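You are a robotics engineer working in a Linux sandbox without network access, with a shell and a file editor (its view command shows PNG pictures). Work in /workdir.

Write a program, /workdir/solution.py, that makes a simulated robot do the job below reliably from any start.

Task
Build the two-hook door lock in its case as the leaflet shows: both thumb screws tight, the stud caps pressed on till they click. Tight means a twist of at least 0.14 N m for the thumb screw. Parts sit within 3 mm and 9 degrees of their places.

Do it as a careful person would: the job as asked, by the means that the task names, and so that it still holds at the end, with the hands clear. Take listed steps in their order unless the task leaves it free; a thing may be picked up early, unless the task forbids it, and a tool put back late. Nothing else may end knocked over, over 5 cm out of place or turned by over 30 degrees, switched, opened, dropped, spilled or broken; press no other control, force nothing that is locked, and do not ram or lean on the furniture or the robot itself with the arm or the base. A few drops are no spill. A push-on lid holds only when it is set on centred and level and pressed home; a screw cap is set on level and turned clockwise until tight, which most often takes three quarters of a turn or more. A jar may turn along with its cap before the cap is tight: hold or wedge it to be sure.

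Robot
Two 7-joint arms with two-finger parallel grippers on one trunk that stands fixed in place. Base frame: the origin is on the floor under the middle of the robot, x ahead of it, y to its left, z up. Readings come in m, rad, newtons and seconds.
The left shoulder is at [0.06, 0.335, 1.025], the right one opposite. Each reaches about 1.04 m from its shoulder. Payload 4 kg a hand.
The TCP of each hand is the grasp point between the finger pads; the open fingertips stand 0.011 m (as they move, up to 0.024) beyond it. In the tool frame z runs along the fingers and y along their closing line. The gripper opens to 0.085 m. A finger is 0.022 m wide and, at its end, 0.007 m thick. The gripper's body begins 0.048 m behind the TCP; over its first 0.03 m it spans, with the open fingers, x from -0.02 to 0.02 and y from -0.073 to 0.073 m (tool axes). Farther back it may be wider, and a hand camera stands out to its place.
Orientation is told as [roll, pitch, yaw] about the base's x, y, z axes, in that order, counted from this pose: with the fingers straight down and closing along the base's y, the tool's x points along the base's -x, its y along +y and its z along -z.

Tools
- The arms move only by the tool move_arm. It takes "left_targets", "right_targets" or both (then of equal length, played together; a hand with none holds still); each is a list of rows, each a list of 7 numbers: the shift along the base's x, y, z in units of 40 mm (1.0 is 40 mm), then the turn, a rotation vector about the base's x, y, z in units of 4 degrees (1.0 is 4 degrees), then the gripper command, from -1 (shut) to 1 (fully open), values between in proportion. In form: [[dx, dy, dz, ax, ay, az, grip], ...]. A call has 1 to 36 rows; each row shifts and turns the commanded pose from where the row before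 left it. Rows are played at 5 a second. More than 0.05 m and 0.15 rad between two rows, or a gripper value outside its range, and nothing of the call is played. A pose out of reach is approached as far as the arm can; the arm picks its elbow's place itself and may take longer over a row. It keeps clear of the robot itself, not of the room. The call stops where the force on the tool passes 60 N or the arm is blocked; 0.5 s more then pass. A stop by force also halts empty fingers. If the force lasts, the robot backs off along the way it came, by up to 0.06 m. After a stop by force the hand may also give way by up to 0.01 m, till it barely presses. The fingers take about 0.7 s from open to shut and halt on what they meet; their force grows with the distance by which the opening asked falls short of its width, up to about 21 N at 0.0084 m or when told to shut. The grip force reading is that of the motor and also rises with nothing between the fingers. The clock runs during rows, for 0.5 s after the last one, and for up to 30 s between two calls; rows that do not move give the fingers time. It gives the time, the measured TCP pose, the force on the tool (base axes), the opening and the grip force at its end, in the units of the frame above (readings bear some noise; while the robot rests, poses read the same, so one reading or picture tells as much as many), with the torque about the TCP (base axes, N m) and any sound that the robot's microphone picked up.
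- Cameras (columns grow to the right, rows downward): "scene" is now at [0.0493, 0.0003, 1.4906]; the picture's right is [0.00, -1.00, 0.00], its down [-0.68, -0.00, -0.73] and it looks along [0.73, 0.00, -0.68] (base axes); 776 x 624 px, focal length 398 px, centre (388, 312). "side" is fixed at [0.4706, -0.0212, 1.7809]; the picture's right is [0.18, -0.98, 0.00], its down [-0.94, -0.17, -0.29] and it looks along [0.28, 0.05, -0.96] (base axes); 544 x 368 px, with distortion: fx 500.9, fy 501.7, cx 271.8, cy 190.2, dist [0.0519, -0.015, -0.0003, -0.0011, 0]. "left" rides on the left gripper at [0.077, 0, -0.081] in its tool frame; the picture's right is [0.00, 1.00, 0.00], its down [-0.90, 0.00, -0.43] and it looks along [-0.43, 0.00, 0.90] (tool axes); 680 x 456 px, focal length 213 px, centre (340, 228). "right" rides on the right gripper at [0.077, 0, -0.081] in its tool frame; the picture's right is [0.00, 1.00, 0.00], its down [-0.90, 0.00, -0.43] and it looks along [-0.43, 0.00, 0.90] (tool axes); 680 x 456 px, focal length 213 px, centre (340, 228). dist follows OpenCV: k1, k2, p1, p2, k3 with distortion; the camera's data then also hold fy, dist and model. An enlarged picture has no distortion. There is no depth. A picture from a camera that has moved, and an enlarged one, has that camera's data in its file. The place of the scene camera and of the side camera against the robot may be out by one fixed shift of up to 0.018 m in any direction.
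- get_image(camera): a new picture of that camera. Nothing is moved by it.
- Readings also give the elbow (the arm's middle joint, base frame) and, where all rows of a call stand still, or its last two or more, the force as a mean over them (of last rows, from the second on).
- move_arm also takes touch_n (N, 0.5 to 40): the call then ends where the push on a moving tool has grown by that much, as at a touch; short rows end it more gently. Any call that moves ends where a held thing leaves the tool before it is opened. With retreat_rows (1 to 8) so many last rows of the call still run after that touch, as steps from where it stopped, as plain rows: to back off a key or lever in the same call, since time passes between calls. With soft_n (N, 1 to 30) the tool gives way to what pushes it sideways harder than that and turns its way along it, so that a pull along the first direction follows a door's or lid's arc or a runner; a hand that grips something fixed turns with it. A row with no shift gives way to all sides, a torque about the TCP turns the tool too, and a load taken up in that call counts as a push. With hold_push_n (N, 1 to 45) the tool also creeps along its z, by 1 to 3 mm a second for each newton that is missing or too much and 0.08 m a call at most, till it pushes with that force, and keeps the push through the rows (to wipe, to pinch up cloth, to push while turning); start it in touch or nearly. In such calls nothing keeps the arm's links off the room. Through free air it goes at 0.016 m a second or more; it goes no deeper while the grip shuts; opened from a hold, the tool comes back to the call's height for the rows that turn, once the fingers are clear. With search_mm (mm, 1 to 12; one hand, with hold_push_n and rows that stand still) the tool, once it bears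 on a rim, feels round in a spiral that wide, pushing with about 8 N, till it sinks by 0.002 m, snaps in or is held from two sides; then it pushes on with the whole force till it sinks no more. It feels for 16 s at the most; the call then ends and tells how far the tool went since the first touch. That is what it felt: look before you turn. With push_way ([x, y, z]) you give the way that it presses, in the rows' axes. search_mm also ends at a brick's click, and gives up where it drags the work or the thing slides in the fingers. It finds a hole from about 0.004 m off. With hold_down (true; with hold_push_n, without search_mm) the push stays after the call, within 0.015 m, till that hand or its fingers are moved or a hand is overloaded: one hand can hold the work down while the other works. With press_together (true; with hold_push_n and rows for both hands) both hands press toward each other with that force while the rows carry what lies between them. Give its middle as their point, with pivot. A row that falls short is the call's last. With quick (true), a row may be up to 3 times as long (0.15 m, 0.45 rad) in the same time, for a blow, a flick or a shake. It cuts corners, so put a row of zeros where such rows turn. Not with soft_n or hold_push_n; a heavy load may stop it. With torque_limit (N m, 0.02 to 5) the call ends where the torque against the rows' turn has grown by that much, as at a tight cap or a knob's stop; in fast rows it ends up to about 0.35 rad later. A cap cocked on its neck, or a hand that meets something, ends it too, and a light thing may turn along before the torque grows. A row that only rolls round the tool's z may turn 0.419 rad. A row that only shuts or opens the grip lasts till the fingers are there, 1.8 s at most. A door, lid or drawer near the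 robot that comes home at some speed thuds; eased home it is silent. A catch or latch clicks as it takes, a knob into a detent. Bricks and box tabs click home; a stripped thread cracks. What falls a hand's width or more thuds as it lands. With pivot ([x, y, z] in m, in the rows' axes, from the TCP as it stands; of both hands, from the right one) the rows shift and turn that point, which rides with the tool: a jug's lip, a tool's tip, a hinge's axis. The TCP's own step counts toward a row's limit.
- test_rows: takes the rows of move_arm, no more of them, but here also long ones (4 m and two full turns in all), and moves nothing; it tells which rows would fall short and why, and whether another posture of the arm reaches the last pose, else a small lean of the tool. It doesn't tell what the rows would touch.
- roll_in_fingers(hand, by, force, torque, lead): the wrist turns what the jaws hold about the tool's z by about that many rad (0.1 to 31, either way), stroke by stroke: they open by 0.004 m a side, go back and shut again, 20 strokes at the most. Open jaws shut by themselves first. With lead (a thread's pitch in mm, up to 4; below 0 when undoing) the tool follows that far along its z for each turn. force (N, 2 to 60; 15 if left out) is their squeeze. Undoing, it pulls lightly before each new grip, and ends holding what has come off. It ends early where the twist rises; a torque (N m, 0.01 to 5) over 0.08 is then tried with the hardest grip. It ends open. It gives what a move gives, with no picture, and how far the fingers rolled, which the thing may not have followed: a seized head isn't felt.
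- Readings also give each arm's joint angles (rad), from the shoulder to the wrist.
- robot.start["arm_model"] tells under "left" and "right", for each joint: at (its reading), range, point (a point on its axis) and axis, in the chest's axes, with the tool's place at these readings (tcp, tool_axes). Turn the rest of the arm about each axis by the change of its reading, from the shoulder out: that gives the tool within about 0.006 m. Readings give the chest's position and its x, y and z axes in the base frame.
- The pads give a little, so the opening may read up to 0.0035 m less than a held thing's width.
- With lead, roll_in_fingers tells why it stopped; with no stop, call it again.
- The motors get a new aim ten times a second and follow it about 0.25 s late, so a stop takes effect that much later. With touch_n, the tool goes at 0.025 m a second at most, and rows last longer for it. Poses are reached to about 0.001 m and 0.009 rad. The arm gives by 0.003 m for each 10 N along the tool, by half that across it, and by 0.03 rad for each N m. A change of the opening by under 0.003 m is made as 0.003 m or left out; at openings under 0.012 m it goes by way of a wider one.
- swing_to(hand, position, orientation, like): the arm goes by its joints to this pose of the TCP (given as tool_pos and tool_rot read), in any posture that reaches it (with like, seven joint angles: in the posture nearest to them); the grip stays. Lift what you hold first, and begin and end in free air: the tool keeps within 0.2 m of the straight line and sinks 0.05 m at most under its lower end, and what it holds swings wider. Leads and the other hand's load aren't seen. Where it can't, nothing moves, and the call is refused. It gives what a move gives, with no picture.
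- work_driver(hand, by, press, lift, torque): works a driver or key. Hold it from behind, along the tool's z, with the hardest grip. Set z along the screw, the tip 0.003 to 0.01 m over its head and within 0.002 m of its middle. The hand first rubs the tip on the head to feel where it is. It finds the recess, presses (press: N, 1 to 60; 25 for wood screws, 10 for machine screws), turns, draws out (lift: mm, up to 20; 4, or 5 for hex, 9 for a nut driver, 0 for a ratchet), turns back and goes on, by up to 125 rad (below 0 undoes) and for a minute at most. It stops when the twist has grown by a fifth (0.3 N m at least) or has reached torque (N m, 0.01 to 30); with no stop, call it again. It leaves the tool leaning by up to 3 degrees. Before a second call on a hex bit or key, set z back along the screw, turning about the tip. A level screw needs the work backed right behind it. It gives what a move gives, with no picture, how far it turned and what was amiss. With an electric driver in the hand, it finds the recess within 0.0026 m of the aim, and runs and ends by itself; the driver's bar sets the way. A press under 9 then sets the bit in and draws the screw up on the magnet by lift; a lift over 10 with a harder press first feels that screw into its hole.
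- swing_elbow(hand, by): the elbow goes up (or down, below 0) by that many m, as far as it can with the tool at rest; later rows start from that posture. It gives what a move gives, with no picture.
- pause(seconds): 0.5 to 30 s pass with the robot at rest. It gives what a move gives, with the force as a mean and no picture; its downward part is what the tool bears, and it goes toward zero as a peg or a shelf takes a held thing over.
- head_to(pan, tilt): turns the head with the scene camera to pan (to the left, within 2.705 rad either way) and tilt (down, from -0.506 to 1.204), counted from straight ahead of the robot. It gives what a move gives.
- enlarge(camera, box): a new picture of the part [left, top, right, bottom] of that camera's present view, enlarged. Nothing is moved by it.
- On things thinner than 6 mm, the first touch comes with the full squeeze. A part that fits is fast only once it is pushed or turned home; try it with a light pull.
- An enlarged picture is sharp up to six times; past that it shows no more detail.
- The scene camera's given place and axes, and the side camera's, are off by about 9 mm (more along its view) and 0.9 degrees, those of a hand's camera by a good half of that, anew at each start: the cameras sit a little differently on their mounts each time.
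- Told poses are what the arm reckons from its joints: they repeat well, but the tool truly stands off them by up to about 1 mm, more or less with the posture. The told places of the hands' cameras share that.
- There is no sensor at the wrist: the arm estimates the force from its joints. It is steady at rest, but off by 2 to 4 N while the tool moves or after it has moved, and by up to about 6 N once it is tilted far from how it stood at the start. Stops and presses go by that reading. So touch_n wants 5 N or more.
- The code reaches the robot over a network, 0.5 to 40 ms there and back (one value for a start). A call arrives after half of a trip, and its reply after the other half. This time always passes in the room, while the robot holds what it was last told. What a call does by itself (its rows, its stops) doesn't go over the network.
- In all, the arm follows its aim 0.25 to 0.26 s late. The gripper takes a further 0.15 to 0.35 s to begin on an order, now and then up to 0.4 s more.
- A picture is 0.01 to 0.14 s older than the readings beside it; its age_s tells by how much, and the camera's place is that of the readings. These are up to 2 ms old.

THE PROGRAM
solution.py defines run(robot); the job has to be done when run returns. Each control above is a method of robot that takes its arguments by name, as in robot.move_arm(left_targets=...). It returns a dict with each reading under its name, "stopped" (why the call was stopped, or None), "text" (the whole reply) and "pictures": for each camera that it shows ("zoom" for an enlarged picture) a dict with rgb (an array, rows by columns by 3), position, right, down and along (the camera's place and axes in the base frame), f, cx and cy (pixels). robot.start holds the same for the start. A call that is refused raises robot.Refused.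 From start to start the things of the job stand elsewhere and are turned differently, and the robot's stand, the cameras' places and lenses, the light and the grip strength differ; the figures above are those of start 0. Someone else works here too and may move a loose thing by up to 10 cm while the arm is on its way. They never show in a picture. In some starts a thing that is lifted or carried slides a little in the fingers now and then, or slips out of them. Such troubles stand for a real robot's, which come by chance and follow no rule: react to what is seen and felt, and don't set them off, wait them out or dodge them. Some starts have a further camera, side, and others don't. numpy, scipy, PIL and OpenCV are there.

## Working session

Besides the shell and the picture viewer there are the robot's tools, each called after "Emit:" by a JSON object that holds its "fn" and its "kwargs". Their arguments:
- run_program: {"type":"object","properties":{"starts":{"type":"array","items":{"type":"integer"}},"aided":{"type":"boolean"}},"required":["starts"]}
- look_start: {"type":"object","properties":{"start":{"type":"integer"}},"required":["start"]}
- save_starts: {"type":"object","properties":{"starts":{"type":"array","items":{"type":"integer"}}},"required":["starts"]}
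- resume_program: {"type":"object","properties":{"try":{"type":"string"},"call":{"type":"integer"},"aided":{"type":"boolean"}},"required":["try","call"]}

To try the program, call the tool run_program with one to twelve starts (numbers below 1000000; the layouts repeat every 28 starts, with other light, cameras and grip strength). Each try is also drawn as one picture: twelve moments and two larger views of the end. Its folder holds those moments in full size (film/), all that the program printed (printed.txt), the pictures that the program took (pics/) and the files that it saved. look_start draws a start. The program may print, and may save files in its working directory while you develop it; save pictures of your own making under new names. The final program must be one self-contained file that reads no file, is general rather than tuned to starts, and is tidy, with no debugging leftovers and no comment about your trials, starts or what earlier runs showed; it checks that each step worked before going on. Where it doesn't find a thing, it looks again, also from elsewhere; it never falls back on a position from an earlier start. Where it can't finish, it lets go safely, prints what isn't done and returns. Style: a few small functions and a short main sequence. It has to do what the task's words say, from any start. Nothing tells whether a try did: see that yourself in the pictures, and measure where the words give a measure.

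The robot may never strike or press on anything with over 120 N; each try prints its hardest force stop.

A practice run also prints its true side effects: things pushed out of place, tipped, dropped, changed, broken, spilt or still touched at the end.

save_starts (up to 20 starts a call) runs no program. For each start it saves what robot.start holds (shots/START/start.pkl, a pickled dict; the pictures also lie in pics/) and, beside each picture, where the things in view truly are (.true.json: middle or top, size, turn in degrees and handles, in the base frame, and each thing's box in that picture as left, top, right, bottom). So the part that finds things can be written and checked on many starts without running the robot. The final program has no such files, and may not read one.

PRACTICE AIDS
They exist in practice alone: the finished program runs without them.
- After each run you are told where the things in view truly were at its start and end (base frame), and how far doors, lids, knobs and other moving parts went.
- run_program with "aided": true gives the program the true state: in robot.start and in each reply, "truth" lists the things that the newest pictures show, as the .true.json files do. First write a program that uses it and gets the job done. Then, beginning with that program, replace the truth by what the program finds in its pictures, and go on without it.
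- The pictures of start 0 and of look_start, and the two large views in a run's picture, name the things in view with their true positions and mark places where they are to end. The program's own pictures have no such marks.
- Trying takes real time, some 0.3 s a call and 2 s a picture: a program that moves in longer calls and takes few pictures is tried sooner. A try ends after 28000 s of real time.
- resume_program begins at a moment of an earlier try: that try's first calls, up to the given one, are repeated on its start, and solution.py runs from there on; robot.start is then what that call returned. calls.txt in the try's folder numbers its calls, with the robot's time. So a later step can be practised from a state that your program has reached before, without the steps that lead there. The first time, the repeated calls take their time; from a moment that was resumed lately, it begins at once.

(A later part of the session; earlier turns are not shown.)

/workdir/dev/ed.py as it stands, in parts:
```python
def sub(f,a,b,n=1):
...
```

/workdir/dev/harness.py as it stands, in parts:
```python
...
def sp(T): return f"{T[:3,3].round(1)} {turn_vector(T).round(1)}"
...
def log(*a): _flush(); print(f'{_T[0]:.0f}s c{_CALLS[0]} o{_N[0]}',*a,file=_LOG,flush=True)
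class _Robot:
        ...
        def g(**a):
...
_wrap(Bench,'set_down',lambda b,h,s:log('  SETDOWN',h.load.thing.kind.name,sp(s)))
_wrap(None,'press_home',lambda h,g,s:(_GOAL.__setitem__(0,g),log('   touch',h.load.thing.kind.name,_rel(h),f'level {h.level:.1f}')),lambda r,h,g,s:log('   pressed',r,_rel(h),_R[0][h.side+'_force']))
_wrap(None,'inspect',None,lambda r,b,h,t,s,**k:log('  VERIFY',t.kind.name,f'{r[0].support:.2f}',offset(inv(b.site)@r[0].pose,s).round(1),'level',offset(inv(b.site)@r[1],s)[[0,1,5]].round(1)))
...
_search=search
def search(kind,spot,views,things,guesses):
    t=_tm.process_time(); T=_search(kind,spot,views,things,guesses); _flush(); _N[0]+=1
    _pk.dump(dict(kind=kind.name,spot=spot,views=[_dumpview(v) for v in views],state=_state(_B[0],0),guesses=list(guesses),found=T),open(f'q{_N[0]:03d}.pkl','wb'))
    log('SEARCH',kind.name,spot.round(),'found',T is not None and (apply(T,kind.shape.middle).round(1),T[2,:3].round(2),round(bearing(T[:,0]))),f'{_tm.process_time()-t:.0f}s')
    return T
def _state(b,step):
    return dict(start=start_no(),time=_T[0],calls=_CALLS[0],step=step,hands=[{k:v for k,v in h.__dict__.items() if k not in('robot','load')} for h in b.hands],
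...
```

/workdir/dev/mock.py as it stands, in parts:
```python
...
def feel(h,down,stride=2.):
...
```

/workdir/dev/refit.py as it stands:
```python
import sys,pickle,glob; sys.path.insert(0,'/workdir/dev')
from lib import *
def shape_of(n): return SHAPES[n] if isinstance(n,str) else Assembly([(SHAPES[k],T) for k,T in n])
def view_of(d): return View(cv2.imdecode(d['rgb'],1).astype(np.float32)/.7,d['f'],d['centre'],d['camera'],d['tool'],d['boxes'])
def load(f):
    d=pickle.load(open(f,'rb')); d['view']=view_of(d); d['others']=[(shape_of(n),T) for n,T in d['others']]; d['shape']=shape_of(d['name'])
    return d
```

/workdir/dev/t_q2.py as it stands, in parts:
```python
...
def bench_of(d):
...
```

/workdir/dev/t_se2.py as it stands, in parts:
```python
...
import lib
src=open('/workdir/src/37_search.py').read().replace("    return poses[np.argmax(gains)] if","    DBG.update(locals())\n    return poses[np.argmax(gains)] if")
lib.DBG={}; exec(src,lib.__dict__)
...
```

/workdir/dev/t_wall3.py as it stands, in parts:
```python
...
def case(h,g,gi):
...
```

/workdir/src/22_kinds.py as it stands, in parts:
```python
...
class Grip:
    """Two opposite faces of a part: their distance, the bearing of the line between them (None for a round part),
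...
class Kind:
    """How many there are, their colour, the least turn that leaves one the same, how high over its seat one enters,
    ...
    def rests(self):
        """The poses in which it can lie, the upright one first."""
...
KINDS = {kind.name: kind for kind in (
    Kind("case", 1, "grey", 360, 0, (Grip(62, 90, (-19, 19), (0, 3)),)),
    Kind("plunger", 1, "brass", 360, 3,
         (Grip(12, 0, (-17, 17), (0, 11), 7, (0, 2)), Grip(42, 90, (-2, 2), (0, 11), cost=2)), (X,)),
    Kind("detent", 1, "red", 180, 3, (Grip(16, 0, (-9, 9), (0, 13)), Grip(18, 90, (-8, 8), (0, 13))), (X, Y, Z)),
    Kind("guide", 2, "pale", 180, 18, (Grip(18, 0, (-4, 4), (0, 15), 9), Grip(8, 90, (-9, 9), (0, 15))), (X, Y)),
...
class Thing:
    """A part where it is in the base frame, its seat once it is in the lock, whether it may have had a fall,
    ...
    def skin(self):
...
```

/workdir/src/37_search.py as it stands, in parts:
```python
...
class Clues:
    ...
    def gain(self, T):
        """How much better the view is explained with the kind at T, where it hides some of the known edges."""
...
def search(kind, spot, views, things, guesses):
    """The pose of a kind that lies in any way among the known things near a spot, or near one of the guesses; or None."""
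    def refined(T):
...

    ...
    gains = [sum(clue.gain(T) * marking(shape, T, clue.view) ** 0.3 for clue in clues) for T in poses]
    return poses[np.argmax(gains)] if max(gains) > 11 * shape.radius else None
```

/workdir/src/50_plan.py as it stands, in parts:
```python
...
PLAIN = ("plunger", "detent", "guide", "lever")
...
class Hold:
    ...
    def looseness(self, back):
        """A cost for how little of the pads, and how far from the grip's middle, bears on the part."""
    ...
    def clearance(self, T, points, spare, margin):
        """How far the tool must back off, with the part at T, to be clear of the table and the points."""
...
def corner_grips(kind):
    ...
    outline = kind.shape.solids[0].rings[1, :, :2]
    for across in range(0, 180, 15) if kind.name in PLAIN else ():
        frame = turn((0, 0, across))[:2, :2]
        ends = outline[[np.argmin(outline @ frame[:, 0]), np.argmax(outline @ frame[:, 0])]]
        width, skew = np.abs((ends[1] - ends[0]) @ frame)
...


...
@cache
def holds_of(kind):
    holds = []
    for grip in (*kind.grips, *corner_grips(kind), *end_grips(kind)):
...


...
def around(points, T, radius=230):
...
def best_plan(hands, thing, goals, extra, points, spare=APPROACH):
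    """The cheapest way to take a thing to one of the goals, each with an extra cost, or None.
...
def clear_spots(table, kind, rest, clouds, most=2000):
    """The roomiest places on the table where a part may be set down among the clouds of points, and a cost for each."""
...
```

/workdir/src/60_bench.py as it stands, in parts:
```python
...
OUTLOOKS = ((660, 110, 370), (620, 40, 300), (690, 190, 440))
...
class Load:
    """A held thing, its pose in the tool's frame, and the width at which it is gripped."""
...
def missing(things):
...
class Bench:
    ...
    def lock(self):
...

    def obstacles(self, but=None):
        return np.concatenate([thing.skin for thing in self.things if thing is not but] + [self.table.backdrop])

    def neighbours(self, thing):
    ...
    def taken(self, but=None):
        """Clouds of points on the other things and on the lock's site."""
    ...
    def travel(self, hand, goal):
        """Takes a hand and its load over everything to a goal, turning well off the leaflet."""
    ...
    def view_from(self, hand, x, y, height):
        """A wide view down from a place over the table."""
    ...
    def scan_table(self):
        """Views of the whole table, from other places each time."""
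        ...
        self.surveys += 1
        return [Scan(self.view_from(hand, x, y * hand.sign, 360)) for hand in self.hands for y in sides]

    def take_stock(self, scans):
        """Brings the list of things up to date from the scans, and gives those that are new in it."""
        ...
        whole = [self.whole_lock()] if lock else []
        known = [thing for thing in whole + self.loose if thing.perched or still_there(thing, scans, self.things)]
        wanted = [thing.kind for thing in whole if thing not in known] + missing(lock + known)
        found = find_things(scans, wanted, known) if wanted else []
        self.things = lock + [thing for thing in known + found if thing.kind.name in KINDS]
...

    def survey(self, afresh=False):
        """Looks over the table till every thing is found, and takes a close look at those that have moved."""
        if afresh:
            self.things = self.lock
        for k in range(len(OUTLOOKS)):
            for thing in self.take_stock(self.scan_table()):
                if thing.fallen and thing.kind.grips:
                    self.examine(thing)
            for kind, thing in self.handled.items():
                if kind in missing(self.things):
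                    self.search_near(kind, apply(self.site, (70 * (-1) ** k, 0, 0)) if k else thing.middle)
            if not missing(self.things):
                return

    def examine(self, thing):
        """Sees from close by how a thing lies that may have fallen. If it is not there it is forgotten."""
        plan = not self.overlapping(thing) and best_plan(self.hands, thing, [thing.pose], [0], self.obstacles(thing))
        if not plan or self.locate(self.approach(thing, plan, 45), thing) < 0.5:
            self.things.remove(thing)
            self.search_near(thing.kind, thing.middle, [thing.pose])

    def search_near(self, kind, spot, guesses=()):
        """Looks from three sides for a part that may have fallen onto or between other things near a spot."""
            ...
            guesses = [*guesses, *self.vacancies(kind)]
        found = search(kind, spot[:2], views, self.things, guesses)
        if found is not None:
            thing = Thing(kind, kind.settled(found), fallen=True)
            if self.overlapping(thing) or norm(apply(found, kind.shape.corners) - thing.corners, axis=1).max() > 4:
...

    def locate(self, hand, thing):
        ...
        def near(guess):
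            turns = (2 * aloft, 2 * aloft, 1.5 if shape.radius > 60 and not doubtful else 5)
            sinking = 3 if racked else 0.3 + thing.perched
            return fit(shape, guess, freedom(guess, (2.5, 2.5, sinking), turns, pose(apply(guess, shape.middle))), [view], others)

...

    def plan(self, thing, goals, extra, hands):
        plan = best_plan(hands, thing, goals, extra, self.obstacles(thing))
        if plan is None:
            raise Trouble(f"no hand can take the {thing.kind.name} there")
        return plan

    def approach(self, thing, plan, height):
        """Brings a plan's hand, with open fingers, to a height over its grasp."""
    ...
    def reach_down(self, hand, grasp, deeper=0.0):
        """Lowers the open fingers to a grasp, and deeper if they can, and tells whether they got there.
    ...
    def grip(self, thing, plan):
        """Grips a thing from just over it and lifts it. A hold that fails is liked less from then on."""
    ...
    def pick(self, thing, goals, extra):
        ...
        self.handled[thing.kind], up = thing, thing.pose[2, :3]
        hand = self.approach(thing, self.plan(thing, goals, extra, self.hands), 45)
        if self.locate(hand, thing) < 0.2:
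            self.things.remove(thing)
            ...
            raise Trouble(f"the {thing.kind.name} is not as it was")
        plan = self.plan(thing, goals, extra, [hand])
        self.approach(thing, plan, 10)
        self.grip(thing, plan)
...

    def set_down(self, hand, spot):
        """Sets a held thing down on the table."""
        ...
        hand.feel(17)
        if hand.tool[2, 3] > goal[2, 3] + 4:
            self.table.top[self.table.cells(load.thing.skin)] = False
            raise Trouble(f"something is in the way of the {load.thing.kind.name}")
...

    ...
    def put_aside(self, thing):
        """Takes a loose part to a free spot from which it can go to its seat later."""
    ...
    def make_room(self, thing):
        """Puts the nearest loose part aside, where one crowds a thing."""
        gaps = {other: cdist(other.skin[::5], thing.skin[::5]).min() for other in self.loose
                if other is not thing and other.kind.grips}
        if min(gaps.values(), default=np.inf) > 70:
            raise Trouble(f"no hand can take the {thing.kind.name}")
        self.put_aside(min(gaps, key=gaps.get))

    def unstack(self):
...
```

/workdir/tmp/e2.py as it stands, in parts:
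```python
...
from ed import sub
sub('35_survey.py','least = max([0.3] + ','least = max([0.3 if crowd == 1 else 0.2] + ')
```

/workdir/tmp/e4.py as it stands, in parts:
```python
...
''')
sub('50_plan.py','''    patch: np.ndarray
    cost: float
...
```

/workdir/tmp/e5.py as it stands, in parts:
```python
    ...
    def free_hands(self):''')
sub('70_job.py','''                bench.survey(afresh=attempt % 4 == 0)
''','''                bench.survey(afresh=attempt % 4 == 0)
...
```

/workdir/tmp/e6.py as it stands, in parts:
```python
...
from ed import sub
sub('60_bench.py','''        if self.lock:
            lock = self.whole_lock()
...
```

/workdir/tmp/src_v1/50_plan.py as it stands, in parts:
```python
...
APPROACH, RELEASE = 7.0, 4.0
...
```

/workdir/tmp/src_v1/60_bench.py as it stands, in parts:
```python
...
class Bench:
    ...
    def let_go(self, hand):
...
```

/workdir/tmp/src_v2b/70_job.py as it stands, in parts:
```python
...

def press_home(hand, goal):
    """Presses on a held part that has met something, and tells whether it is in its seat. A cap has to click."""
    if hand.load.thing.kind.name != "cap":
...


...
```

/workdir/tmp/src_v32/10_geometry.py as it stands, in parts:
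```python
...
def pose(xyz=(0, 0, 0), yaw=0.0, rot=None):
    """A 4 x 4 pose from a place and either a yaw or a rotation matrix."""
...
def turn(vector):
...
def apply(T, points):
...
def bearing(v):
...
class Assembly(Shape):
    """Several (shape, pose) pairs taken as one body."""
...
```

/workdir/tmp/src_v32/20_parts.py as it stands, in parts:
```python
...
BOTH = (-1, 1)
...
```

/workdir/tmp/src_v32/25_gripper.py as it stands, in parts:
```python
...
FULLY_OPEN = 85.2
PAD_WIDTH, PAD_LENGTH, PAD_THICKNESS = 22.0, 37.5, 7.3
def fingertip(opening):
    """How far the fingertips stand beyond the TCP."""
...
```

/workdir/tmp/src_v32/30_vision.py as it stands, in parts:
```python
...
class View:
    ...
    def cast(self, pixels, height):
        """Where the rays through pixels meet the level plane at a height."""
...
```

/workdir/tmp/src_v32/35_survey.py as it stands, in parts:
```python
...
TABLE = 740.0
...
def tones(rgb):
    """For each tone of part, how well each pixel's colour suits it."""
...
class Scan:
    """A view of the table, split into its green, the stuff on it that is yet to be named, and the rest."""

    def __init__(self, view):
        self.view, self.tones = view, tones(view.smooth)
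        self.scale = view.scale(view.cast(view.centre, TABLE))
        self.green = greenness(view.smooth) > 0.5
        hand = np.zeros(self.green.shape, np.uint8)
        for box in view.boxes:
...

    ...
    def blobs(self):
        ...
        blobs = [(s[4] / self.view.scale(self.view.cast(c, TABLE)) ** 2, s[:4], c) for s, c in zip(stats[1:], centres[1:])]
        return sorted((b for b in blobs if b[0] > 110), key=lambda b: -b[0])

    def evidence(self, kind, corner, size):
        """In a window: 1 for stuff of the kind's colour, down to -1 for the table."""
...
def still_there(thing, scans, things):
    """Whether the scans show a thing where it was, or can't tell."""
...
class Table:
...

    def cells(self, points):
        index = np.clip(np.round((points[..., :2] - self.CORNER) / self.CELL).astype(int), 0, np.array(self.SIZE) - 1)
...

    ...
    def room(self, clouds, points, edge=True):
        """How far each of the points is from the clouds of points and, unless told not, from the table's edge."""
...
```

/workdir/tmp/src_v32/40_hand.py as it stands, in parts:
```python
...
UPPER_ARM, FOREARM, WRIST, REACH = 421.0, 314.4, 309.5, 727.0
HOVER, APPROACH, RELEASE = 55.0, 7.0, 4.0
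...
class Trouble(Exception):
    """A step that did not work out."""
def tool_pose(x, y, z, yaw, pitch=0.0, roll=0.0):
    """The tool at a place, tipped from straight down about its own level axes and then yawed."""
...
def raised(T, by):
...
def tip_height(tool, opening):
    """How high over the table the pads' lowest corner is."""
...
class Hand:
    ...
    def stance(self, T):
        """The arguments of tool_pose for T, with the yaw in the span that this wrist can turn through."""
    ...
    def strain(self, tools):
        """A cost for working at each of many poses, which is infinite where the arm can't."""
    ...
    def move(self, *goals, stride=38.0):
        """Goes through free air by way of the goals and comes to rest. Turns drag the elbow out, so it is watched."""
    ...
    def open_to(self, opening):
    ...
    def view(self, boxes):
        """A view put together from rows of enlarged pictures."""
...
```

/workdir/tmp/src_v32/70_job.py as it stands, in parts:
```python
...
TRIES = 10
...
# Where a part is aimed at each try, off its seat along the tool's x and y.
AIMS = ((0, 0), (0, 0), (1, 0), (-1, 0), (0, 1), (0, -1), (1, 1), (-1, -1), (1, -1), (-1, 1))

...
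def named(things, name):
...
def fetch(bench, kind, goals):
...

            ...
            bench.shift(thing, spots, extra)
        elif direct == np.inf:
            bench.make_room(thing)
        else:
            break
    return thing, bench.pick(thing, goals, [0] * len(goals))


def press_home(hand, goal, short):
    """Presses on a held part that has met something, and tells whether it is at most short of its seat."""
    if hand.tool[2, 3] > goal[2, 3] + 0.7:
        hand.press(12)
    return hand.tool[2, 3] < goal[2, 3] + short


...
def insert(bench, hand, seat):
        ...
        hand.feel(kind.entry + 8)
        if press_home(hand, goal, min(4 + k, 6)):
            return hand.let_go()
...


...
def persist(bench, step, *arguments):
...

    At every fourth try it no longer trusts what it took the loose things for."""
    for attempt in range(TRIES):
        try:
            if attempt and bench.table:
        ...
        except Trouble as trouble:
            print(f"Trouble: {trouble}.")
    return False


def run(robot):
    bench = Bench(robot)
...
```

View /workdir/tmp/m.png

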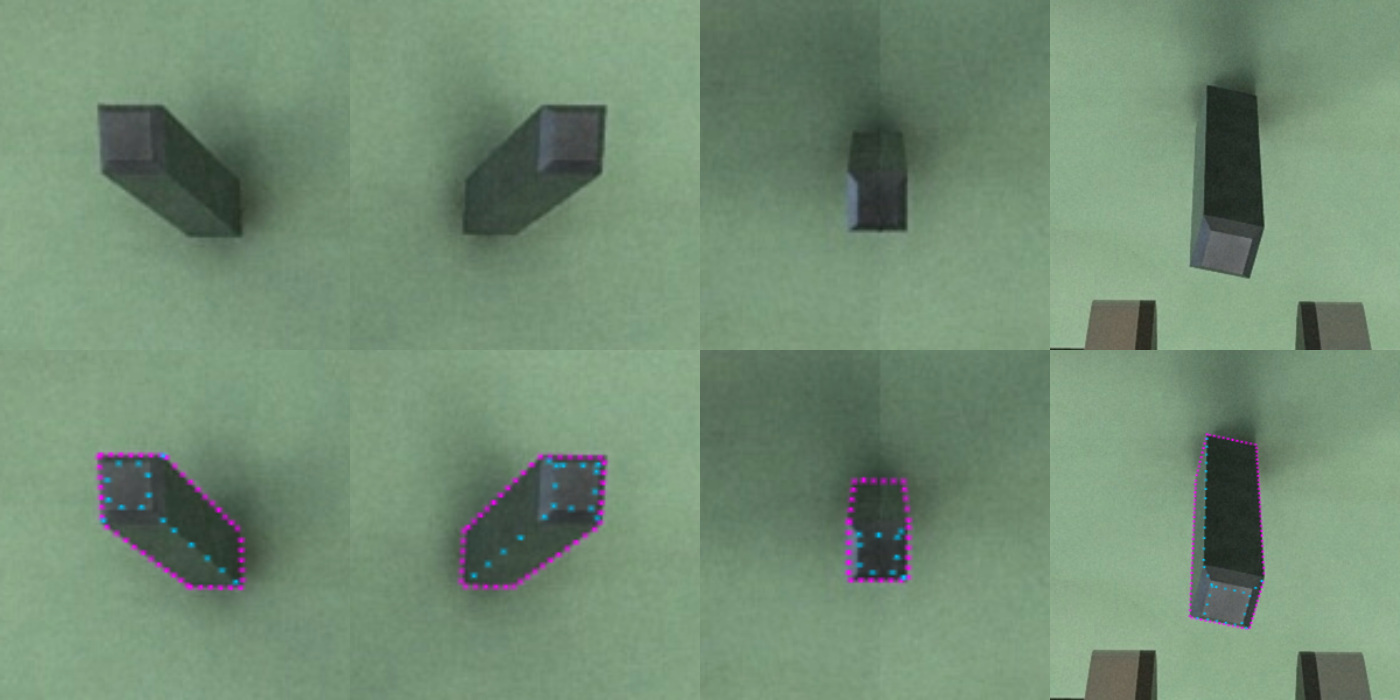

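```bash
cd /workdir && cat > tmp/dbg.py <<'EOF'
import sys; sys.path.insert(0,'/workdir/dev')
from t_q2 import *
d=pickle.load(open(sorted(glob.glob('runs/025_start23/s0*.pkl'))[2],'rb')); b=bench_of(d['state']); case,=[t for t in b.things if t.kind.name=='case']
for dz in (0,.2):
    case.pose=raised(case.pose,dz)
    for goal in (case.pose,b.site):
        p=best_plan(b.hands,case,[goal],[0],b.obstacles(case)); print(case.pose[:3,3],p and (p.hand.side,round(p.cost,1),p.hand.stance(case.pose@p.tool).round()))
for f,pts in (('runs/025_start25/q076.pkl',[(476.8,-548),(476,-507),(869,-383),(730,-410)]),('runs/024_start3/q028.pkl',[(476,116)]),('runs/024_start1/q039.pkl',[(851,-248)]),('runs/024_start6/q034.pkl',[(830,64)]),('runs/024_start6/q048.pkl',[(746,127)])):
    b=bench_of(pickle.load(open(f,'rb'))['state']); print(f,b.table.room([],np.array(pts,float)),[(t.pose[:2,3].round(),round(bearing(t.pose[:,0]))) for t in b.things if t.kind.name=='rack'])
for f,pts in (('runs/025_start25',[(476.8,-548),(476,-507),(869,-383),(730,-410)]),('runs/024_start3',[(476,116)]),('runs/024_start1',[(851,-248)]),('runs/025_start22',[(897,-376)])):
    b=bench_of(pickle.load(open(sorted(glob.glob(f+'/ck*'))[3],'rb'))); print(f,b.table.room([],np.array(pts,float)))
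EOF
python tmp/dbg.py; grep -n "class Assembly" -A28 src/10_geometry.py; grep -n "def greenness" -A6 src/30_vision.py; sed -n 105,130p src/40_hand.py
```

```text
[751.59  65.73 739.78] None
[751.59  65.73 739.78] None
[751.59  65.73 739.98] ('left', np.float64(11.2), array([752.,  67., 762., 268., -20.,  -0.]))
[751.59  65.73 739.98] ('left', np.float64(10.0), array([752.,  67., 762., 268., -20.,  -0.]))
runs/025_start25/q076.pkl [  5.66   5.66  28.   156.87] [(array([740., 170.]), 88)]
runs/024_start3/q028.pkl [0.] [(array([744., 333.]), 94)]
runs/024_start1/q039.pkl [11.31] [(array([761., 231.]), 91)]
runs/024_start6/q034.pkl [4.] [(array([736.,  84.]), 81)]
runs/024_start6/q048.pkl [84.] [(array([736.,  84.]), 81)]
runs/025_start25 [  0.   0.  60. 184.]
runs/024_start3 [0.]
runs/024_start1 [0.]
runs/025_start22 [28.]
190:class Assembly(Shape):
191-    """Several (shape, pose) pairs taken as one body."""
192-
193-    def __init__(self, bodies):
194-        self.bodies = bodies
195-        self.measure(np.concatenate([shape.edges @ T[:3, :3].T + np.outer((1, 1, 0, 0), T[:3, 3]) for shape, T in bodies]))
196-        self.skin = np.concatenate([apply(T, shape.skin) for shape, T in bodies])
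197-
198-    def draw(self, mask, T, project):
199-        for shape, place in self.bodies:
200-            shape.draw(mask, T @ place, project)
201-
202-    def hides(self, points, eye):
203-        return np.any([shape.hides(apply(inv(T), points), apply(inv(T), eye)) for shape, T in self.bodies], 0)
6:def greenness(rgb, least=0.06, surely=0.13):
7-    """From 0 to 1: how much a colour is that of the table."""
8-    red, green, blue = np.moveaxis(rgb, -1, 0)
9-    return np.clip(((green - np.maximum(red, blue)) / (green + 15) - least) / (surely - least), 0, 1)
10-
11-
12-def tint_of(rgb):
            self.call("swing_elbow", hand=self.side, by=0.3)

    def strain(self, tools):
        """A cost for working at each of many poses, which is infinite where the arm can't."""
        along = tools[..., :3, 2]
        wrist = tools[..., :3, 3] - WRIST * along - self.shoulder
        span, outward = norm(wrist[..., :2], axis=-1), unit(wrist * (1, 1, 0))
        stretch = np.maximum(norm(wrist, axis=-1), np.hypot(span, wrist[..., 2] + HOVER))
        elbow = arccos((FOREARM ** 2 + stretch ** 2 - UPPER_ARM ** 2) / (2 * FOREARM * stretch))
        slope = (np.arctan2(wrist[..., 2] + HOVER, span) - np.radians(elbow))[..., None]
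        forearm, under = np.cos(slope) * outward + np.sin(slope) * Z, np.sin(slope) * outward - np.cos(slope) * Z
        bend = np.sum(forearm * along, -1)
        twist = arccos(-np.sum(unit(forearm - bend[..., None] * along) * tools[..., :3, 0], -1))
        out = self.sign * (wrist[..., 1] + self.shoulder[1])
        across, tilt = -np.minimum(out, self.sign * tools[..., 1, 3]), arccos(-along[..., 2])
        cost = (np.maximum(stretch - 705, 0) / 12 + np.maximum(35 - twist, 0) / 8 + tilt / 20 + (tilt / 42) ** 2 +
                np.maximum(across - 100, 0) / 60 + np.maximum(out + 60 - self.bound, 0) / 40)
        possible = ((stretch < REACH) & (span > 330) & (bend > -0.36) & (bend < 0.97) & (np.sum(under * along, -1) > -0.1) &
                    (twist > 20) & (across < 240) & (out < self.bound) & (tilt < 62))
        return np.where(possible, cost, np.inf)

    def within_reach(self, T):
        wrist = apply(T, (0, 0, -WRIST)) - self.shoulder
        beyond = norm(wrist[:2]) - np.sqrt((REACH + 2) ** 2 - wrist[2] ** 2)
        return pose((*(-max(beyond, 0) * unit(wrist[:2])), 0)) @ T
```

```bash
cd /workdir && cp -r src tmp/src_v33 && python - <<'EOF'
import sys; sys.path.insert(0,'dev')
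from ed import sub
B='60_bench.py'; S='35_survey.py'; J='70_job.py'; P='50_plan.py'
# --- mirages off the table
sub(S,'''    """A view of the table, split into its green, the stuff on it that is yet to be named, and the rest."""

    def __init__(self, view):
        self.view, self.tones = view, tones(view.smooth)
''','''    """A view of the table, split into its green, the stuff on it that is yet to be named, and the rest.

    A map of the table from an earlier survey helps to tell its edge from stuff."""

    def __init__(self, view, table=None):
        self.view, self.table, self.tones = view, table, tones(view.smooth)
''')
sub(S,'''        return sorted((b for b in blobs if b[0] > 110), key=lambda b: -b[0])
''','''        blobs = [b for b in blobs if b[0] > 110 and (not self.table or self.table.bears(self.view.cast(b[2], TABLE)))]
        return sorted(blobs, key=lambda b: -b[0])
''')
sub(S,'''    def cells(self, points):''','''    def bears(self, point):
        """Whether a point is over the top, well inside its edge."""
        return self.room([], point) > 8

    def cells(self, points):''')
sub(B,"[Scan(self.view_from(hand, x, y * hand.sign, 360)) for","[Scan(self.view_from(hand, x, y * hand.sign, 360), self.table) for")
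sub(B,'''        known = [thing for thing in whole + self.loose if thing.perched or still_there(thing, scans, self.things)]
''','''        known = [thing for thing in whole + self.loose
                 if thing.perched or thing.kind.name in ("rack", "stand") or still_there(thing, scans, self.things)]
''')
# --- rounds of falling rigour
sub(B,'''        """Looks over the table till every thing is found, and takes a close look at those that have moved."""''',
'''        """Looks over the table till every thing is found, and takes a close look at those that have moved.

        A lost part is also searched for where it was last and in the lock. Each round asks for less evidence."""''')
sub(B,'''        for k in range(len(OUTLOOKS)):
            for thing in self.take_stock(self.scan_table()):
                if thing.fallen and thing.kind.grips:
                    self.examine(thing)
            for kind, thing in self.handled.items():
                if kind in missing(self.things):
                    self.search_near(kind, apply(self.site, (70 * (-1) ** k, 0, 0)) if k else thing.middle)
''','''        for rigour, sides in ((1.0, ()), (0.7, (70, -70)), (0.35, ())):
            for thing in self.take_stock(self.scan_table()):
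                if thing.fallen and thing.kind.grips:
                    self.examine(thing, rigour)
            for kind, thing in self.handled.items():
                for spot in [apply(self.site, side * X) for side in sides] or [thing.middle]:
                    if kind in missing(self.things):
                        self.search_near(kind, spot, rigour)
''')
sub(B,"def examine(self, thing):","def examine(self, thing, rigour):")
sub(B,"thing) < 0.5:\n            self.things.remove(thing)\n            self.search_near(thing.kind, thing.middle, [thing.pose])","thing) < 0.15 + 0.3 * rigour:\n            self.things.remove(thing)\n            self.search_near(thing.kind, thing.middle, rigour, [thing.pose])")
sub(B,"def search_near(self, kind, spot, guesses=()):","def search_near(self, kind, spot, rigour, guesses=()):")
sub(B,'''        found = search(kind, spot[:2], views, self.things, guesses)
        if found is not None:
''','''        found, gain = search(kind, spot[:2], views, self.things, guesses)
        if gain > 11 * rigour * kind.shape.radius and self.table.bears(apply(found, kind.shape.middle)):
''')
sub('37_search.py','''    """The pose of a kind that lies in any way among the known things near a spot, or near one of the guesses; or None."""''',
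'''    """The likeliest pose of a kind, among the known things near a spot or near one of the guesses, and its gain."""''')
sub('37_search.py',"return poses[np.argmax(gains)] if max(gains) > 11 * shape.radius else None","return poses[np.argmax(gains)], max(gains)")
sub(B,"sinking = 3 if racked else 0.3 + thing.perched","sinking = 3 if racked else 1.3 * thing.perched")
# --- insertion
sub(J,"AIMS = ((0, 0), (0, 0), (1, 0), (-1, 0), (0, 1), (0, -1), (1, 1), (-1, -1), (1, -1), (-1, 1))","AIMS = ((0, 0), (0, 0), (1.5, 0), (-1.5, 0), (0, 1), (0, -1), (3, 0), (-3, 0))")
sub(J,'''def press_home(hand, goal, short):
    """Presses on a held part that has met something, and tells whether it is at most short of its seat."""''','''def press_home(hand, goal):
    """Presses on a held part that has met something, and tells whether it has entered its seat."""''')
sub(J,"goal[2, 3] + short\n","goal[2, 3] + 4\n")
sub(J,"press_home(hand, goal, min(4 + k, 6))","press_home(hand, goal)")
# --- rough grips
sub(P,'''@cache
def holds_of(kind):''','''def as_it_lies(thing):
    """A stand-in for a thing, with grips from all sides on whatever is outermost of it as it lies."""
    frame = pose((*apply(thing.pose, thing.kind.shape.centroid)[:2], thing.skin[:, 2].min()))
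    shape, grips = Assembly([(thing.kind.shape, inv(frame) @ thing.pose)]), []
    for across, station in itertools.product(range(0, 180, 10), range(-36, 37, 12)):
        axes = turn((0, 0, across))
        turned = shape.skin @ axes
        between = turned[np.abs(turned[:, 1] - station) < PAD_WIDTH / 2]
        if len(between) > 20 and np.ptp(between[:, 0]) < FULLY_OPEN - APPROACH:
            (near, _, low), (far, _, high) = between.min(0), between.max(0)
            centre, cost = axes[:2, :2] @ ((near + far) / 2, station), (far - near + abs(station)) / 5
            grips.append(Grip(far - near, across, (-1, 1), (low, high), 0, tuple(centre), cost))
    kind = Kind("part", 1, thing.kind.tone, 360, grips=tuple(grips))
    kind.shape = shape
    return Thing(kind, frame, perched=thing.perched)


@cache
def holds_of(kind):''')
sub(B,'''    def obstacles(self, but=None):
        return np.concatenate([thing.skin for thing in self.things if thing is not but] + [self.table.backdrop])
''','''    def obstacles(self, *but):
        return np.concatenate([thing.skin for thing in self.things if thing not in but] + [self.table.backdrop])
''')
sub(B,'''    def plan(self, thing, goals, extra, hands):
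        plan = best_plan(hands, thing, goals, extra, self.obstacles(thing))
        if plan is None:
            raise Trouble(f"no hand can take the {thing.kind.name} there")
        return plan

''','')
sub(B,'''        hand = self.approach(thing, self.plan(thing, goals, extra, self.hands), 45)
''','''        plan = best_plan(self.hands, thing, goals, extra, self.obstacles(thing))
        if plan is None:
            self.pull_out(thing)
            raise Trouble(f"the {thing.kind.name} could not be taken as it lay")
        hand = self.approach(thing, plan, 45)
''')
sub(B,'''        plan = self.plan(thing, goals, extra, [hand])
''','''        plan = best_plan([hand], thing, goals, extra, self.obstacles(thing)) or plan
''')
sub(B,'''    def set_down(self, hand, spot):''','''    def pull_out(self, thing):
        """Takes a part anyhow, though it may turn in the fingers, and lays it on a free spot, to be found anew."""
        rough = self.handled[thing.kind] = as_it_lies(thing)
        spots, extra = clear_spots(self.table, rough.kind, rough.kind.rests[0], self.taken(thing), 100)
        plan = best_plan(self.hands, rough, spots, extra, self.obstacles(thing))
        if plan is None:
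            raise Trouble(f"no hand can take the {thing.kind.name}")
        hand, goal = self.approach(rough, plan, 10), spots[plan.goal] @ plan.tool
        if self.reach_down(hand, rough.pose @ plan.tool, 2.0 * thing.perched):
            hand.open_to(0)
        self.things.remove(thing)
        if hand.opening > 2 and not hand.asked:
            hand.load = Load(rough, inv(plan.tool), hand.opening)
            hand.move(raised(hand.tool, 36), stride=12)
            self.travel(hand, raised(goal, 40))
            hand.feel(44)
            hand.load = None
            hand.open_to(plan.opening)
        hand.let_go()

    def set_down(self, hand, spot):''')
sub(B,'''        """Puts the nearest loose part aside, where one crowds a thing."""
        gaps = {other: cdist(other.skin[::5], thing.skin[::5]).min() for other in self.loose
                if other is not thing and other.kind.grips}
        if min(gaps.values(), default=np.inf) > 70:
            raise Trouble(f"no hand can take the {thing.kind.name}")
        self.put_aside(min(gaps, key=gaps.get))
''','''        """Puts the nearest loose part aside if it is such parts that keep the hands from a thing, and tells whether it did."""
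        gaps = {other: cdist(other.skin[::5], thing.skin[::5]).min() for other in self.loose
                if other is not thing and other.kind.grips}
        near = [other for other in gaps if gaps[other] < 70]
        crowded = near and best_plan(self.hands, thing, [thing.pose], [0], self.obstacles(thing, *near))
        if crowded:
            self.put_aside(min(near, key=gaps.get))
        return crowded
''')
sub(J,'''        elif direct == np.inf:
            bench.make_room(thing)
        else:
            break
''','''        elif direct < np.inf or not bench.make_room(thing):
            break
''')
sub(J,'''    At every fourth try it no longer trusts what it took the loose things for."""
    for attempt in range(TRIES):
''','''    At every fourth try it no longer trusts what it took the loose things for. It gives up on a trouble that stays."""
    troubles = []
    for attempt in range(TRIES):
''')
sub(J,'''            print(f"Trouble: {trouble}.")
''','''            print(f"Trouble: {trouble}.")
            troubles.append(str(trouble))
            if troubles.count(troubles[-1]) > 4:
                break
''')
H='../dev/harness.py'
sub(H,"lambda h,g,s:(_GOAL","lambda h,g:(_GOAL"); sub(H,"lambda r,h,g,s:log('   pressed'","lambda r,h,g:log('   pressed'")
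sub(H,"t=_tm.process_time(); T=_search(","t=_tm.process_time(); T,gain=_search(")
sub(H,"spot.round(),'found',","spot.round(),f'gain {gain/kind.shape.radius:.1f}',")
sub(H,"    return T\ndef _state","    return T,gain\n_wrap(Bench,'pull_out',lambda b,t:log('PULLOUT',t.kind.name,sp(t.pose)))\ndef _state")
EOF
cat > dev/t_q3.py <<'EOF'
import sys; sys.path.insert(0,'/workdir/dev')
from t_q2 import *
def trial(b,t):
    t0=time.time(); r=as_it_lies(t); spots,extra=clear_spots(b.table,r.kind,r.kind.rests[0],b.taken(t),100); p=best_plan(b.hands,r,spots,extra,b.obstacles(t))
    print(t.kind.name,len(r.kind.grips),len(holds_of(r.kind)),p and (p.hand.side,round(p.hold.grip.width,1),p.hold.grip.across,np.round(p.hold.grip.centre),p.opening,round(p.cost,1),p.hand.stance(r.pose@p.tool).round(),tip_height(r.pose@p.tool,p.opening).round(1),spots[p.goal][:2,3]),f'{time.time()-t0:.0f}s')
b=bench_of(pickle.load(open(sorted(glob.glob('runs/025_start25/ck*'))[-2],'rb'))); trial(b,named(b.things,'backplate')[0])
b=bench_of(pickle.load(open(sorted(glob.glob('runs/025_start23/s0*.pkl'))[2],'rb'))['state']); trial(b,named(b.things,'case')[0])
for f in ('runs/024_start6/q028.pkl','runs/024_start1/q040.pkl'):
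    d=pickle.load(open(f,'rb')); b=bench_of(d['state']); t=Thing(KINDS[d['kind']],d['found'],perched=True,fallen=True); b.things.append(t); trial(b,t)
EOF
python dev/t_q3.py
```

```text
Traceback (most recent call last):
  File "/workdir/dev/t_q3.py", line 6, in <module>
    b=bench_of(pickle.load(open(sorted(glob.glob('runs/025_start25/ck*'))[-2],'rb'))); trial(b,named(b.things,'backplate')[0])
                                                                                       ~~~~~^^^^^^^^^^^^^^^^^^^^^^^^^^^^^^^^^^
  File "/workdir/dev/t_q3.py", line 4, in trial
    t0=time.time(); r=as_it_lies(t); spots,extra=clear_spots(b.table,r.kind,r.kind.rests[0],b.taken(t),100); p=best_plan(b.hands,r,spots,extra,b.obstacles(t))
                                                                                                               ~~~~~~~~~^^^^^^^^^^^^^^^^^^^^^^^^^^^^^^^^^^^^^^
  File "/workdir/src/50_plan.py", line 123, in best_plan
    holds = [hold for hold in holds_of(thing.kind) if (start @ hold.tool)[2, 2] < -0.45]
                              ~~~~~~~~^^^^^^^^^^^^
  File "/workdir/src/50_plan.py", line 88, in holds_of
    for grip in (*kind.grips, *corner_grips(kind), *end_grips(kind)):
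                ^^^^^^^^^^^^^^^^^^^^^^^^^^^^^^^^^^^^^^^^^^^^^^^^^^^^
  File "/workdir/src/50_plan.py", line 53, in corner_grips
    outline = kind.shape.solids[0].rings[1, :, :2]
              ^^^^^^^^^^^^^^^^^
AttributeError: 'Assembly' object has no attribute 'solids'
```

```bash
cd /workdir && python - <<'EOF'
import sys; sys.path.insert(0,'dev')
from ed import sub
P='50_plan.py'
sub(P,'''    outline = kind.shape.solids[0].rings[1, :, :2]
    for across in range(0, 180, 15) if kind.name in PLAIN else ():
        frame = turn((0, 0, across))[:2, :2]
''','''    for across in range(0, 180, 15) if kind.name in PLAIN else ():
        outline, frame = kind.shape.solids[0].rings[1, :, :2], turn((0, 0, across))[:2, :2]
''')
EOF
grep -n "VOXEL\|self.skin\|def skin\|centroid" src/10_geometry.py; python dev/t_q3.py
```

```text
124:        rings = (self.rings - corner[self.axes]) / VOXEL
147:        self.corner = self.low - 2 * VOXEL
152:        grid = np.zeros(np.ceil((self.high - self.corner) / VOXEL).astype(int) + 3, bool)
158:    def centroid(self):
159:        return np.argwhere(self.filled).mean(0) * VOXEL + self.corner
166:    def skin(self):
169:        points = cells[np.unique(cells // 4, axis=0, return_index=True)[1]] * VOXEL + self.corner
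185:            cells = np.round((points[crossing] + steps[..., None] * way[crossing] - self.corner) / VOXEL).astype(int)
196:        self.skin = np.concatenate([apply(T, shape.skin) for shape, T in bodies])
backplate 67 908 ('right', np.float64(22.0), 80, array([-25.,  63.]), np.float64(28.997937570334955), np.float64(18.9), array([ 835., -318.,  767., -190.,   20.,    0.]), np.float64(1.0), array([600., 280.])) 1s
case 35 529 ('left', np.float64(62.8), 0, array([-5.,  0.]), np.float64(69.84083869838508), np.float64(20.4), array([752.,  72., 762., 270., -20.,   0.]), np.float64(2.4), array([760.,  40.])) 1s
bar 101 1391 ('right', np.float64(14.1), 0, array([-0.,  0.]), np.float64(21.14562183863704), np.float64(7.3), array([ 693., -203.,  785., -270.,    0.,    0.]), np.float64(21.2), array([580., 100.])) 1s
guide 54 1152 ('right', np.float64(18.8), 20, array([0., 0.]), np.float64(25.837611553429777), np.float64(11.6), array([ 553.,   51.,  774., -250.,    0.,    0.]), np.float64(10.3), array([ 670., -170.])) 1s
```

```bash
cd /workdir && python - <<'EOF'
import sys; sys.path.insert(0,'dev')
from ed import sub
P='50_plan.py'
sub(P,'''        if len(between) > 20 and np.ptp(between[:, 0]) < FULLY_OPEN - APPROACH:
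            (near, _, low), (far, _, high) = between.min(0), between.max(0)
''','''        (near, _, low), (far, _, high) = between.min(0, initial=np.inf), between.max(0, initial=-np.inf)
        if near < 0 < far < near + FULLY_OPEN - APPROACH and high > low + 2:
''')
EOF
python dev/t_q3.py
```

```text
backplate 61 822 ('right', np.float64(72.3), 100, array([-30., -40.]), np.float64(79.25349404192036), np.float64(28.4), array([ 834., -424.,  759., -170.,   20.,   -0.]), np.float64(2.8), array([560., 260.])) 1s
case 35 529 ('left', np.float64(62.8), 0, array([-5.,  0.]), np.float64(69.84083869838508), np.float64(20.4), array([752.,  72., 762., 270., -20.,   0.]), np.float64(2.4), array([760.,  40.])) 1s
bar 56 771 ('right', np.float64(14.1), 0, array([-0.,  0.]), np.float64(21.14562183863704), np.float64(7.3), array([ 693., -203.,  785., -270.,    0.,    0.]), np.float64(21.2), array([600.,  60.])) 1s
guide 54 1152 ('right', np.float64(18.8), 20, array([0., 0.]), np.float64(25.837611553429777), np.float64(11.6), array([ 553.,   51.,  774., -250.,    0.,    0.]), np.float64(10.3), array([ 670., -170.])) 1s
```

```bash
cd /workdir && python - <<'EOF'
import sys; sys.path.insert(0,'dev')
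from ed import sub
P='50_plan.py'
sub(P,'''    """A stand-in for a thing, with grips from all sides on whatever is outermost of it as it lies."""''','''    """A stand-in for a thing, with grips from all sides on it as it lies: across its centroid, or if perched beside it."""''')
sub(P,"itertools.product(range(0, 180, 10), range(-36, 37, 12)):","itertools.product(range(0, 180, 5), range(-36, 37, 12) if thing.perched else (0,)):")
EOF
python dev/t_q3.py
```

```text
backplate 15 186 None 1s
case 10 122 ('left', np.float64(64.9), 5, array([-5., -0.]), np.float64(71.89844832254855), np.float64(19.3), array([751.,  71., 761.,  95.,  20.,  -0.]), np.float64(2.5), array([760.,  40.])) 0s
bar 113 1567 ('right', np.float64(13.8), 175, array([-0.,  0.]), np.float64(20.823638458517244), np.float64(7.2), array([ 693., -203.,  785.,  -95.,    0.,    0.]), np.float64(21.2), array([580., 100.])) 1s
guide 108 2292 ('left', np.float64(18.8), 20, array([0., 0.]), np.float64(25.837611553429777), np.float64(11.6), array([553.,  51., 774., 110.,   0.,   0.]), np.float64(10.3), array([610., 310.])) 1s
```

```bash
cd /workdir && cat > tmp/dbg.py <<'EOF'
import sys; sys.path.insert(0,'/workdir/dev')
from t_q2 import *
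b=bench_of(pickle.load(open(sorted(glob.glob('runs/025_start25/ck*'))[-2],'rb'))); t=named(b.things,'backplate')[0]; r=as_it_lies(t); h=b.hands[1]; print(h.bound,REACH,HOVER,h.shoulder,t.pose[:3,3])
pts=around(b.obstacles(t),r.pose)
for bound in (h.bound,600):
  h.bound=bound
  for H in holds_of(r.kind):
    T=r.pose@H.tool; s=h.strain(T[None])[0]
    if np.isfinite(s): c=H.clearance(r.pose,pts,7,1.5); print(bound,H.grip.across,round(H.grip.width),h.stance(T).round(),round(s,1),round(c,1),round(H.looseness(c),1),apply(T,(0,0,-WRIST)).round())
EOF
python tmp/dbg.py; grep -n "OWN_HALF_WIDTH\b" src/40_hand.py | head -2; sed -n 1,11p src/40_hand.py
```

```text
528.0 727.0 55.0 [  60.1 -335.  1024.9] [ 868.71 -381.82  740.  ]
9:OWN_HALF_WIDTH = 425.0
45:        self.home, self.bound = tool_pose(500, OWN_HALF_WIDTH * sign, 1000, 180), OWN_HALF_WIDTH
# ---------------------------------------------------------------- the hands

DOWN = np.diag([-1.0, 1.0, -1.0])
STILL = np.zeros(6)
PICTURE = np.array([680, 456])
ROW_UNITS = np.array([40, 40, 40, 4, 4, 4])
UPPER_ARM, FOREARM, WRIST, REACH = 421.0, 314.4, 309.5, 727.0
HOVER, APPROACH, RELEASE = 55.0, 7.0, 4.0
OWN_HALF_WIDTH = 425.0
```

```bash
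cd /workdir && cat > tmp/dbg.py <<'EOF'
import sys; sys.path.insert(0,'/workdir/dev')
from t_q2 import *
b=bench_of(pickle.load(open(sorted(glob.glob('runs/025_start25/ck*'))[-2],'rb'))); t=named(b.things,'backplate')[0]; h=b.hands[1]
print(round(bearing(t.pose[:,0]),1))
for st in (-36,0,36):
  for skew in (-50,-40,-35,35,40,50):
    out=[]
    for tilt in (20,30,40,50):
        best=999
        for s in BOTH:
            T=t.pose@pose((st,0,2),skew)@tool_pose(0,0,0,0,s*tilt)@pose((0,0,-fingertip(70))); w=apply(T,(0,0,-WRIST))-h.shoulder
            best=min(best,max(norm(w),np.hypot(norm(w[:2]),w[2]+55)))
        out.append(round(best))
    print(st,skew,out)
r=as_it_lies(t); print([(g.across,round(g.width)) for g in r.kind.grips])
EOF
python tmp/dbg.py
```

```text
-99.2
-36 -50 [726, 683, 646, 620]
-36 -40 [739, 703, 673, 653]
-36 -35 [746, 714, 688, 672]
-36 35 [775, 758, 745, 741]
-36 40 [766, 744, 728, 720]
-36 50 [749, 719, 694, 679]
0 -50 [725, 683, 648, 624]
0 -40 [738, 704, 676, 658]
0 -35 [746, 716, 692, 677]
0 35 [766, 746, 732, 726]
0 40 [757, 733, 715, 705]
0 50 [741, 708, 682, 665]
36 -50 [725, 685, 652, 629]
36 -40 [739, 707, 681, 665]
36 -35 [747, 719, 697, 685]
36 35 [759, 737, 720, 713]
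36 40 [750, 724, 703, 692]
36 50 [734, 700, 671, 653]
[(0, 52), (5, 55), (10, 58), (15, 62), (20, 67), (25, 73), (135, 75), (140, 69), (145, 64), (150, 59), (155, 56), (160, 53), (165, 50), (170, 48), (175, 50)]
```

```bash
cd /workdir && python - <<'EOF'
import sys; sys.path.insert(0,'dev')
from ed import sub
sub('50_plan.py',"(low, high), 0, tuple(centre), cost)","(low, high), 8 * (not thing.perched), tuple(centre), cost)")
EOF
python dev/t_q3.py; cat > tmp/dbg.py <<'EOF'
import sys; sys.path.insert(0,'/workdir/dev')
from t_q2 import *
b=bench_of(pickle.load(open(sorted(glob.glob('runs/025_start25/ck*'))[-2],'rb'))); t=named(b.things,'backplate')[0]; r=as_it_lies(t); h=b.hands[1]
pts=around(b.obstacles(t),r.pose)
for H in holds_of(r.kind):
    T=r.pose@H.tool; s=h.strain(T[None])[0]
    if np.isfinite(s): c=H.clearance(r.pose,pts,7,1.5); print(H.grip.across,round(H.grip.width),h.stance(T).round(),round(s,1),round(c,1),round(H.looseness(c),1),apply(T,(0,0,-WRIST)).round())
print({(H.grip.across,round(h.stance(r.pose@H.tool)[4])) for H in holds_of(r.kind) if H.grip.across in (135,140)})
EOF
python tmp/dbg.py
```

```text
backplate 15 920 None 2s
case 10 523 ('left', np.float64(68.1), 10, array([-5., -1.]), np.float64(75.10560836842839), np.float64(18.9), array([751.,  66., 760., 100.,  20.,   0.]), np.float64(2.6), array([760.,  40.])) 1s
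bar 113 1567 ('right', np.float64(13.8), 175, array([-0.,  0.]), np.float64(20.823638458517244), np.float64(7.2), array([ 693., -203.,  785.,  -95.,    0.,    0.]), np.float64(21.2), array([580., 100.])) 1s
guide 108 2292 ('left', np.float64(18.8), 20, array([0., 0.]), np.float64(25.837611553429777), np.float64(11.6), array([553.,  51., 774., 110.,   0.,   0.]), np.float64(10.3), array([610., 310.])) 1s
135 75 [ 868. -383.  758. -315.  -40.    0.] 4.3 24.3 inf [ 727. -524.  995.]
135 75 [ 869. -383.  760. -315.  -30.    0.] 3.8 0.0 1.9 [ 759. -492. 1028.]
135 75 [ 866. -386.  755. -315.  -40.    0.] 4.4 24.3 inf [ 725. -526.  992.]
135 75 [ 866. -385.  758. -315.  -30.    0.] 3.7 20.5 inf [ 757. -494. 1026.]
135 75 [ 866. -385.  758. -135.   30.    0.] 3.7 20.5 inf [ 757. -494. 1026.]
135 75 [ 866. -386.  755. -135.   40.    0.] 4.4 24.3 inf [ 725. -526.  992.]
135 75 [ 869. -383.  760. -135.   30.    0.] 3.8 0.0 1.9 [ 759. -492. 1028.]
135 75 [ 868. -383.  758. -135.   40.    0.] 4.3 24.3 inf [ 727. -524.  995.]
{(140, 40), (135, -60), (135, 10), (140, 0), (135, -30), (140, -40), (135, 40), (140, 30), (135, 0), (140, -10), (140, 60), (135, -40), (140, -50), (135, 30), (140, 20), (135, -10), (140, -20), (135, 60), (140, 50), (135, -50), (140, -60), (135, 20), (140, 10), (135, -20), (140, -30), (135, 50)}
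```

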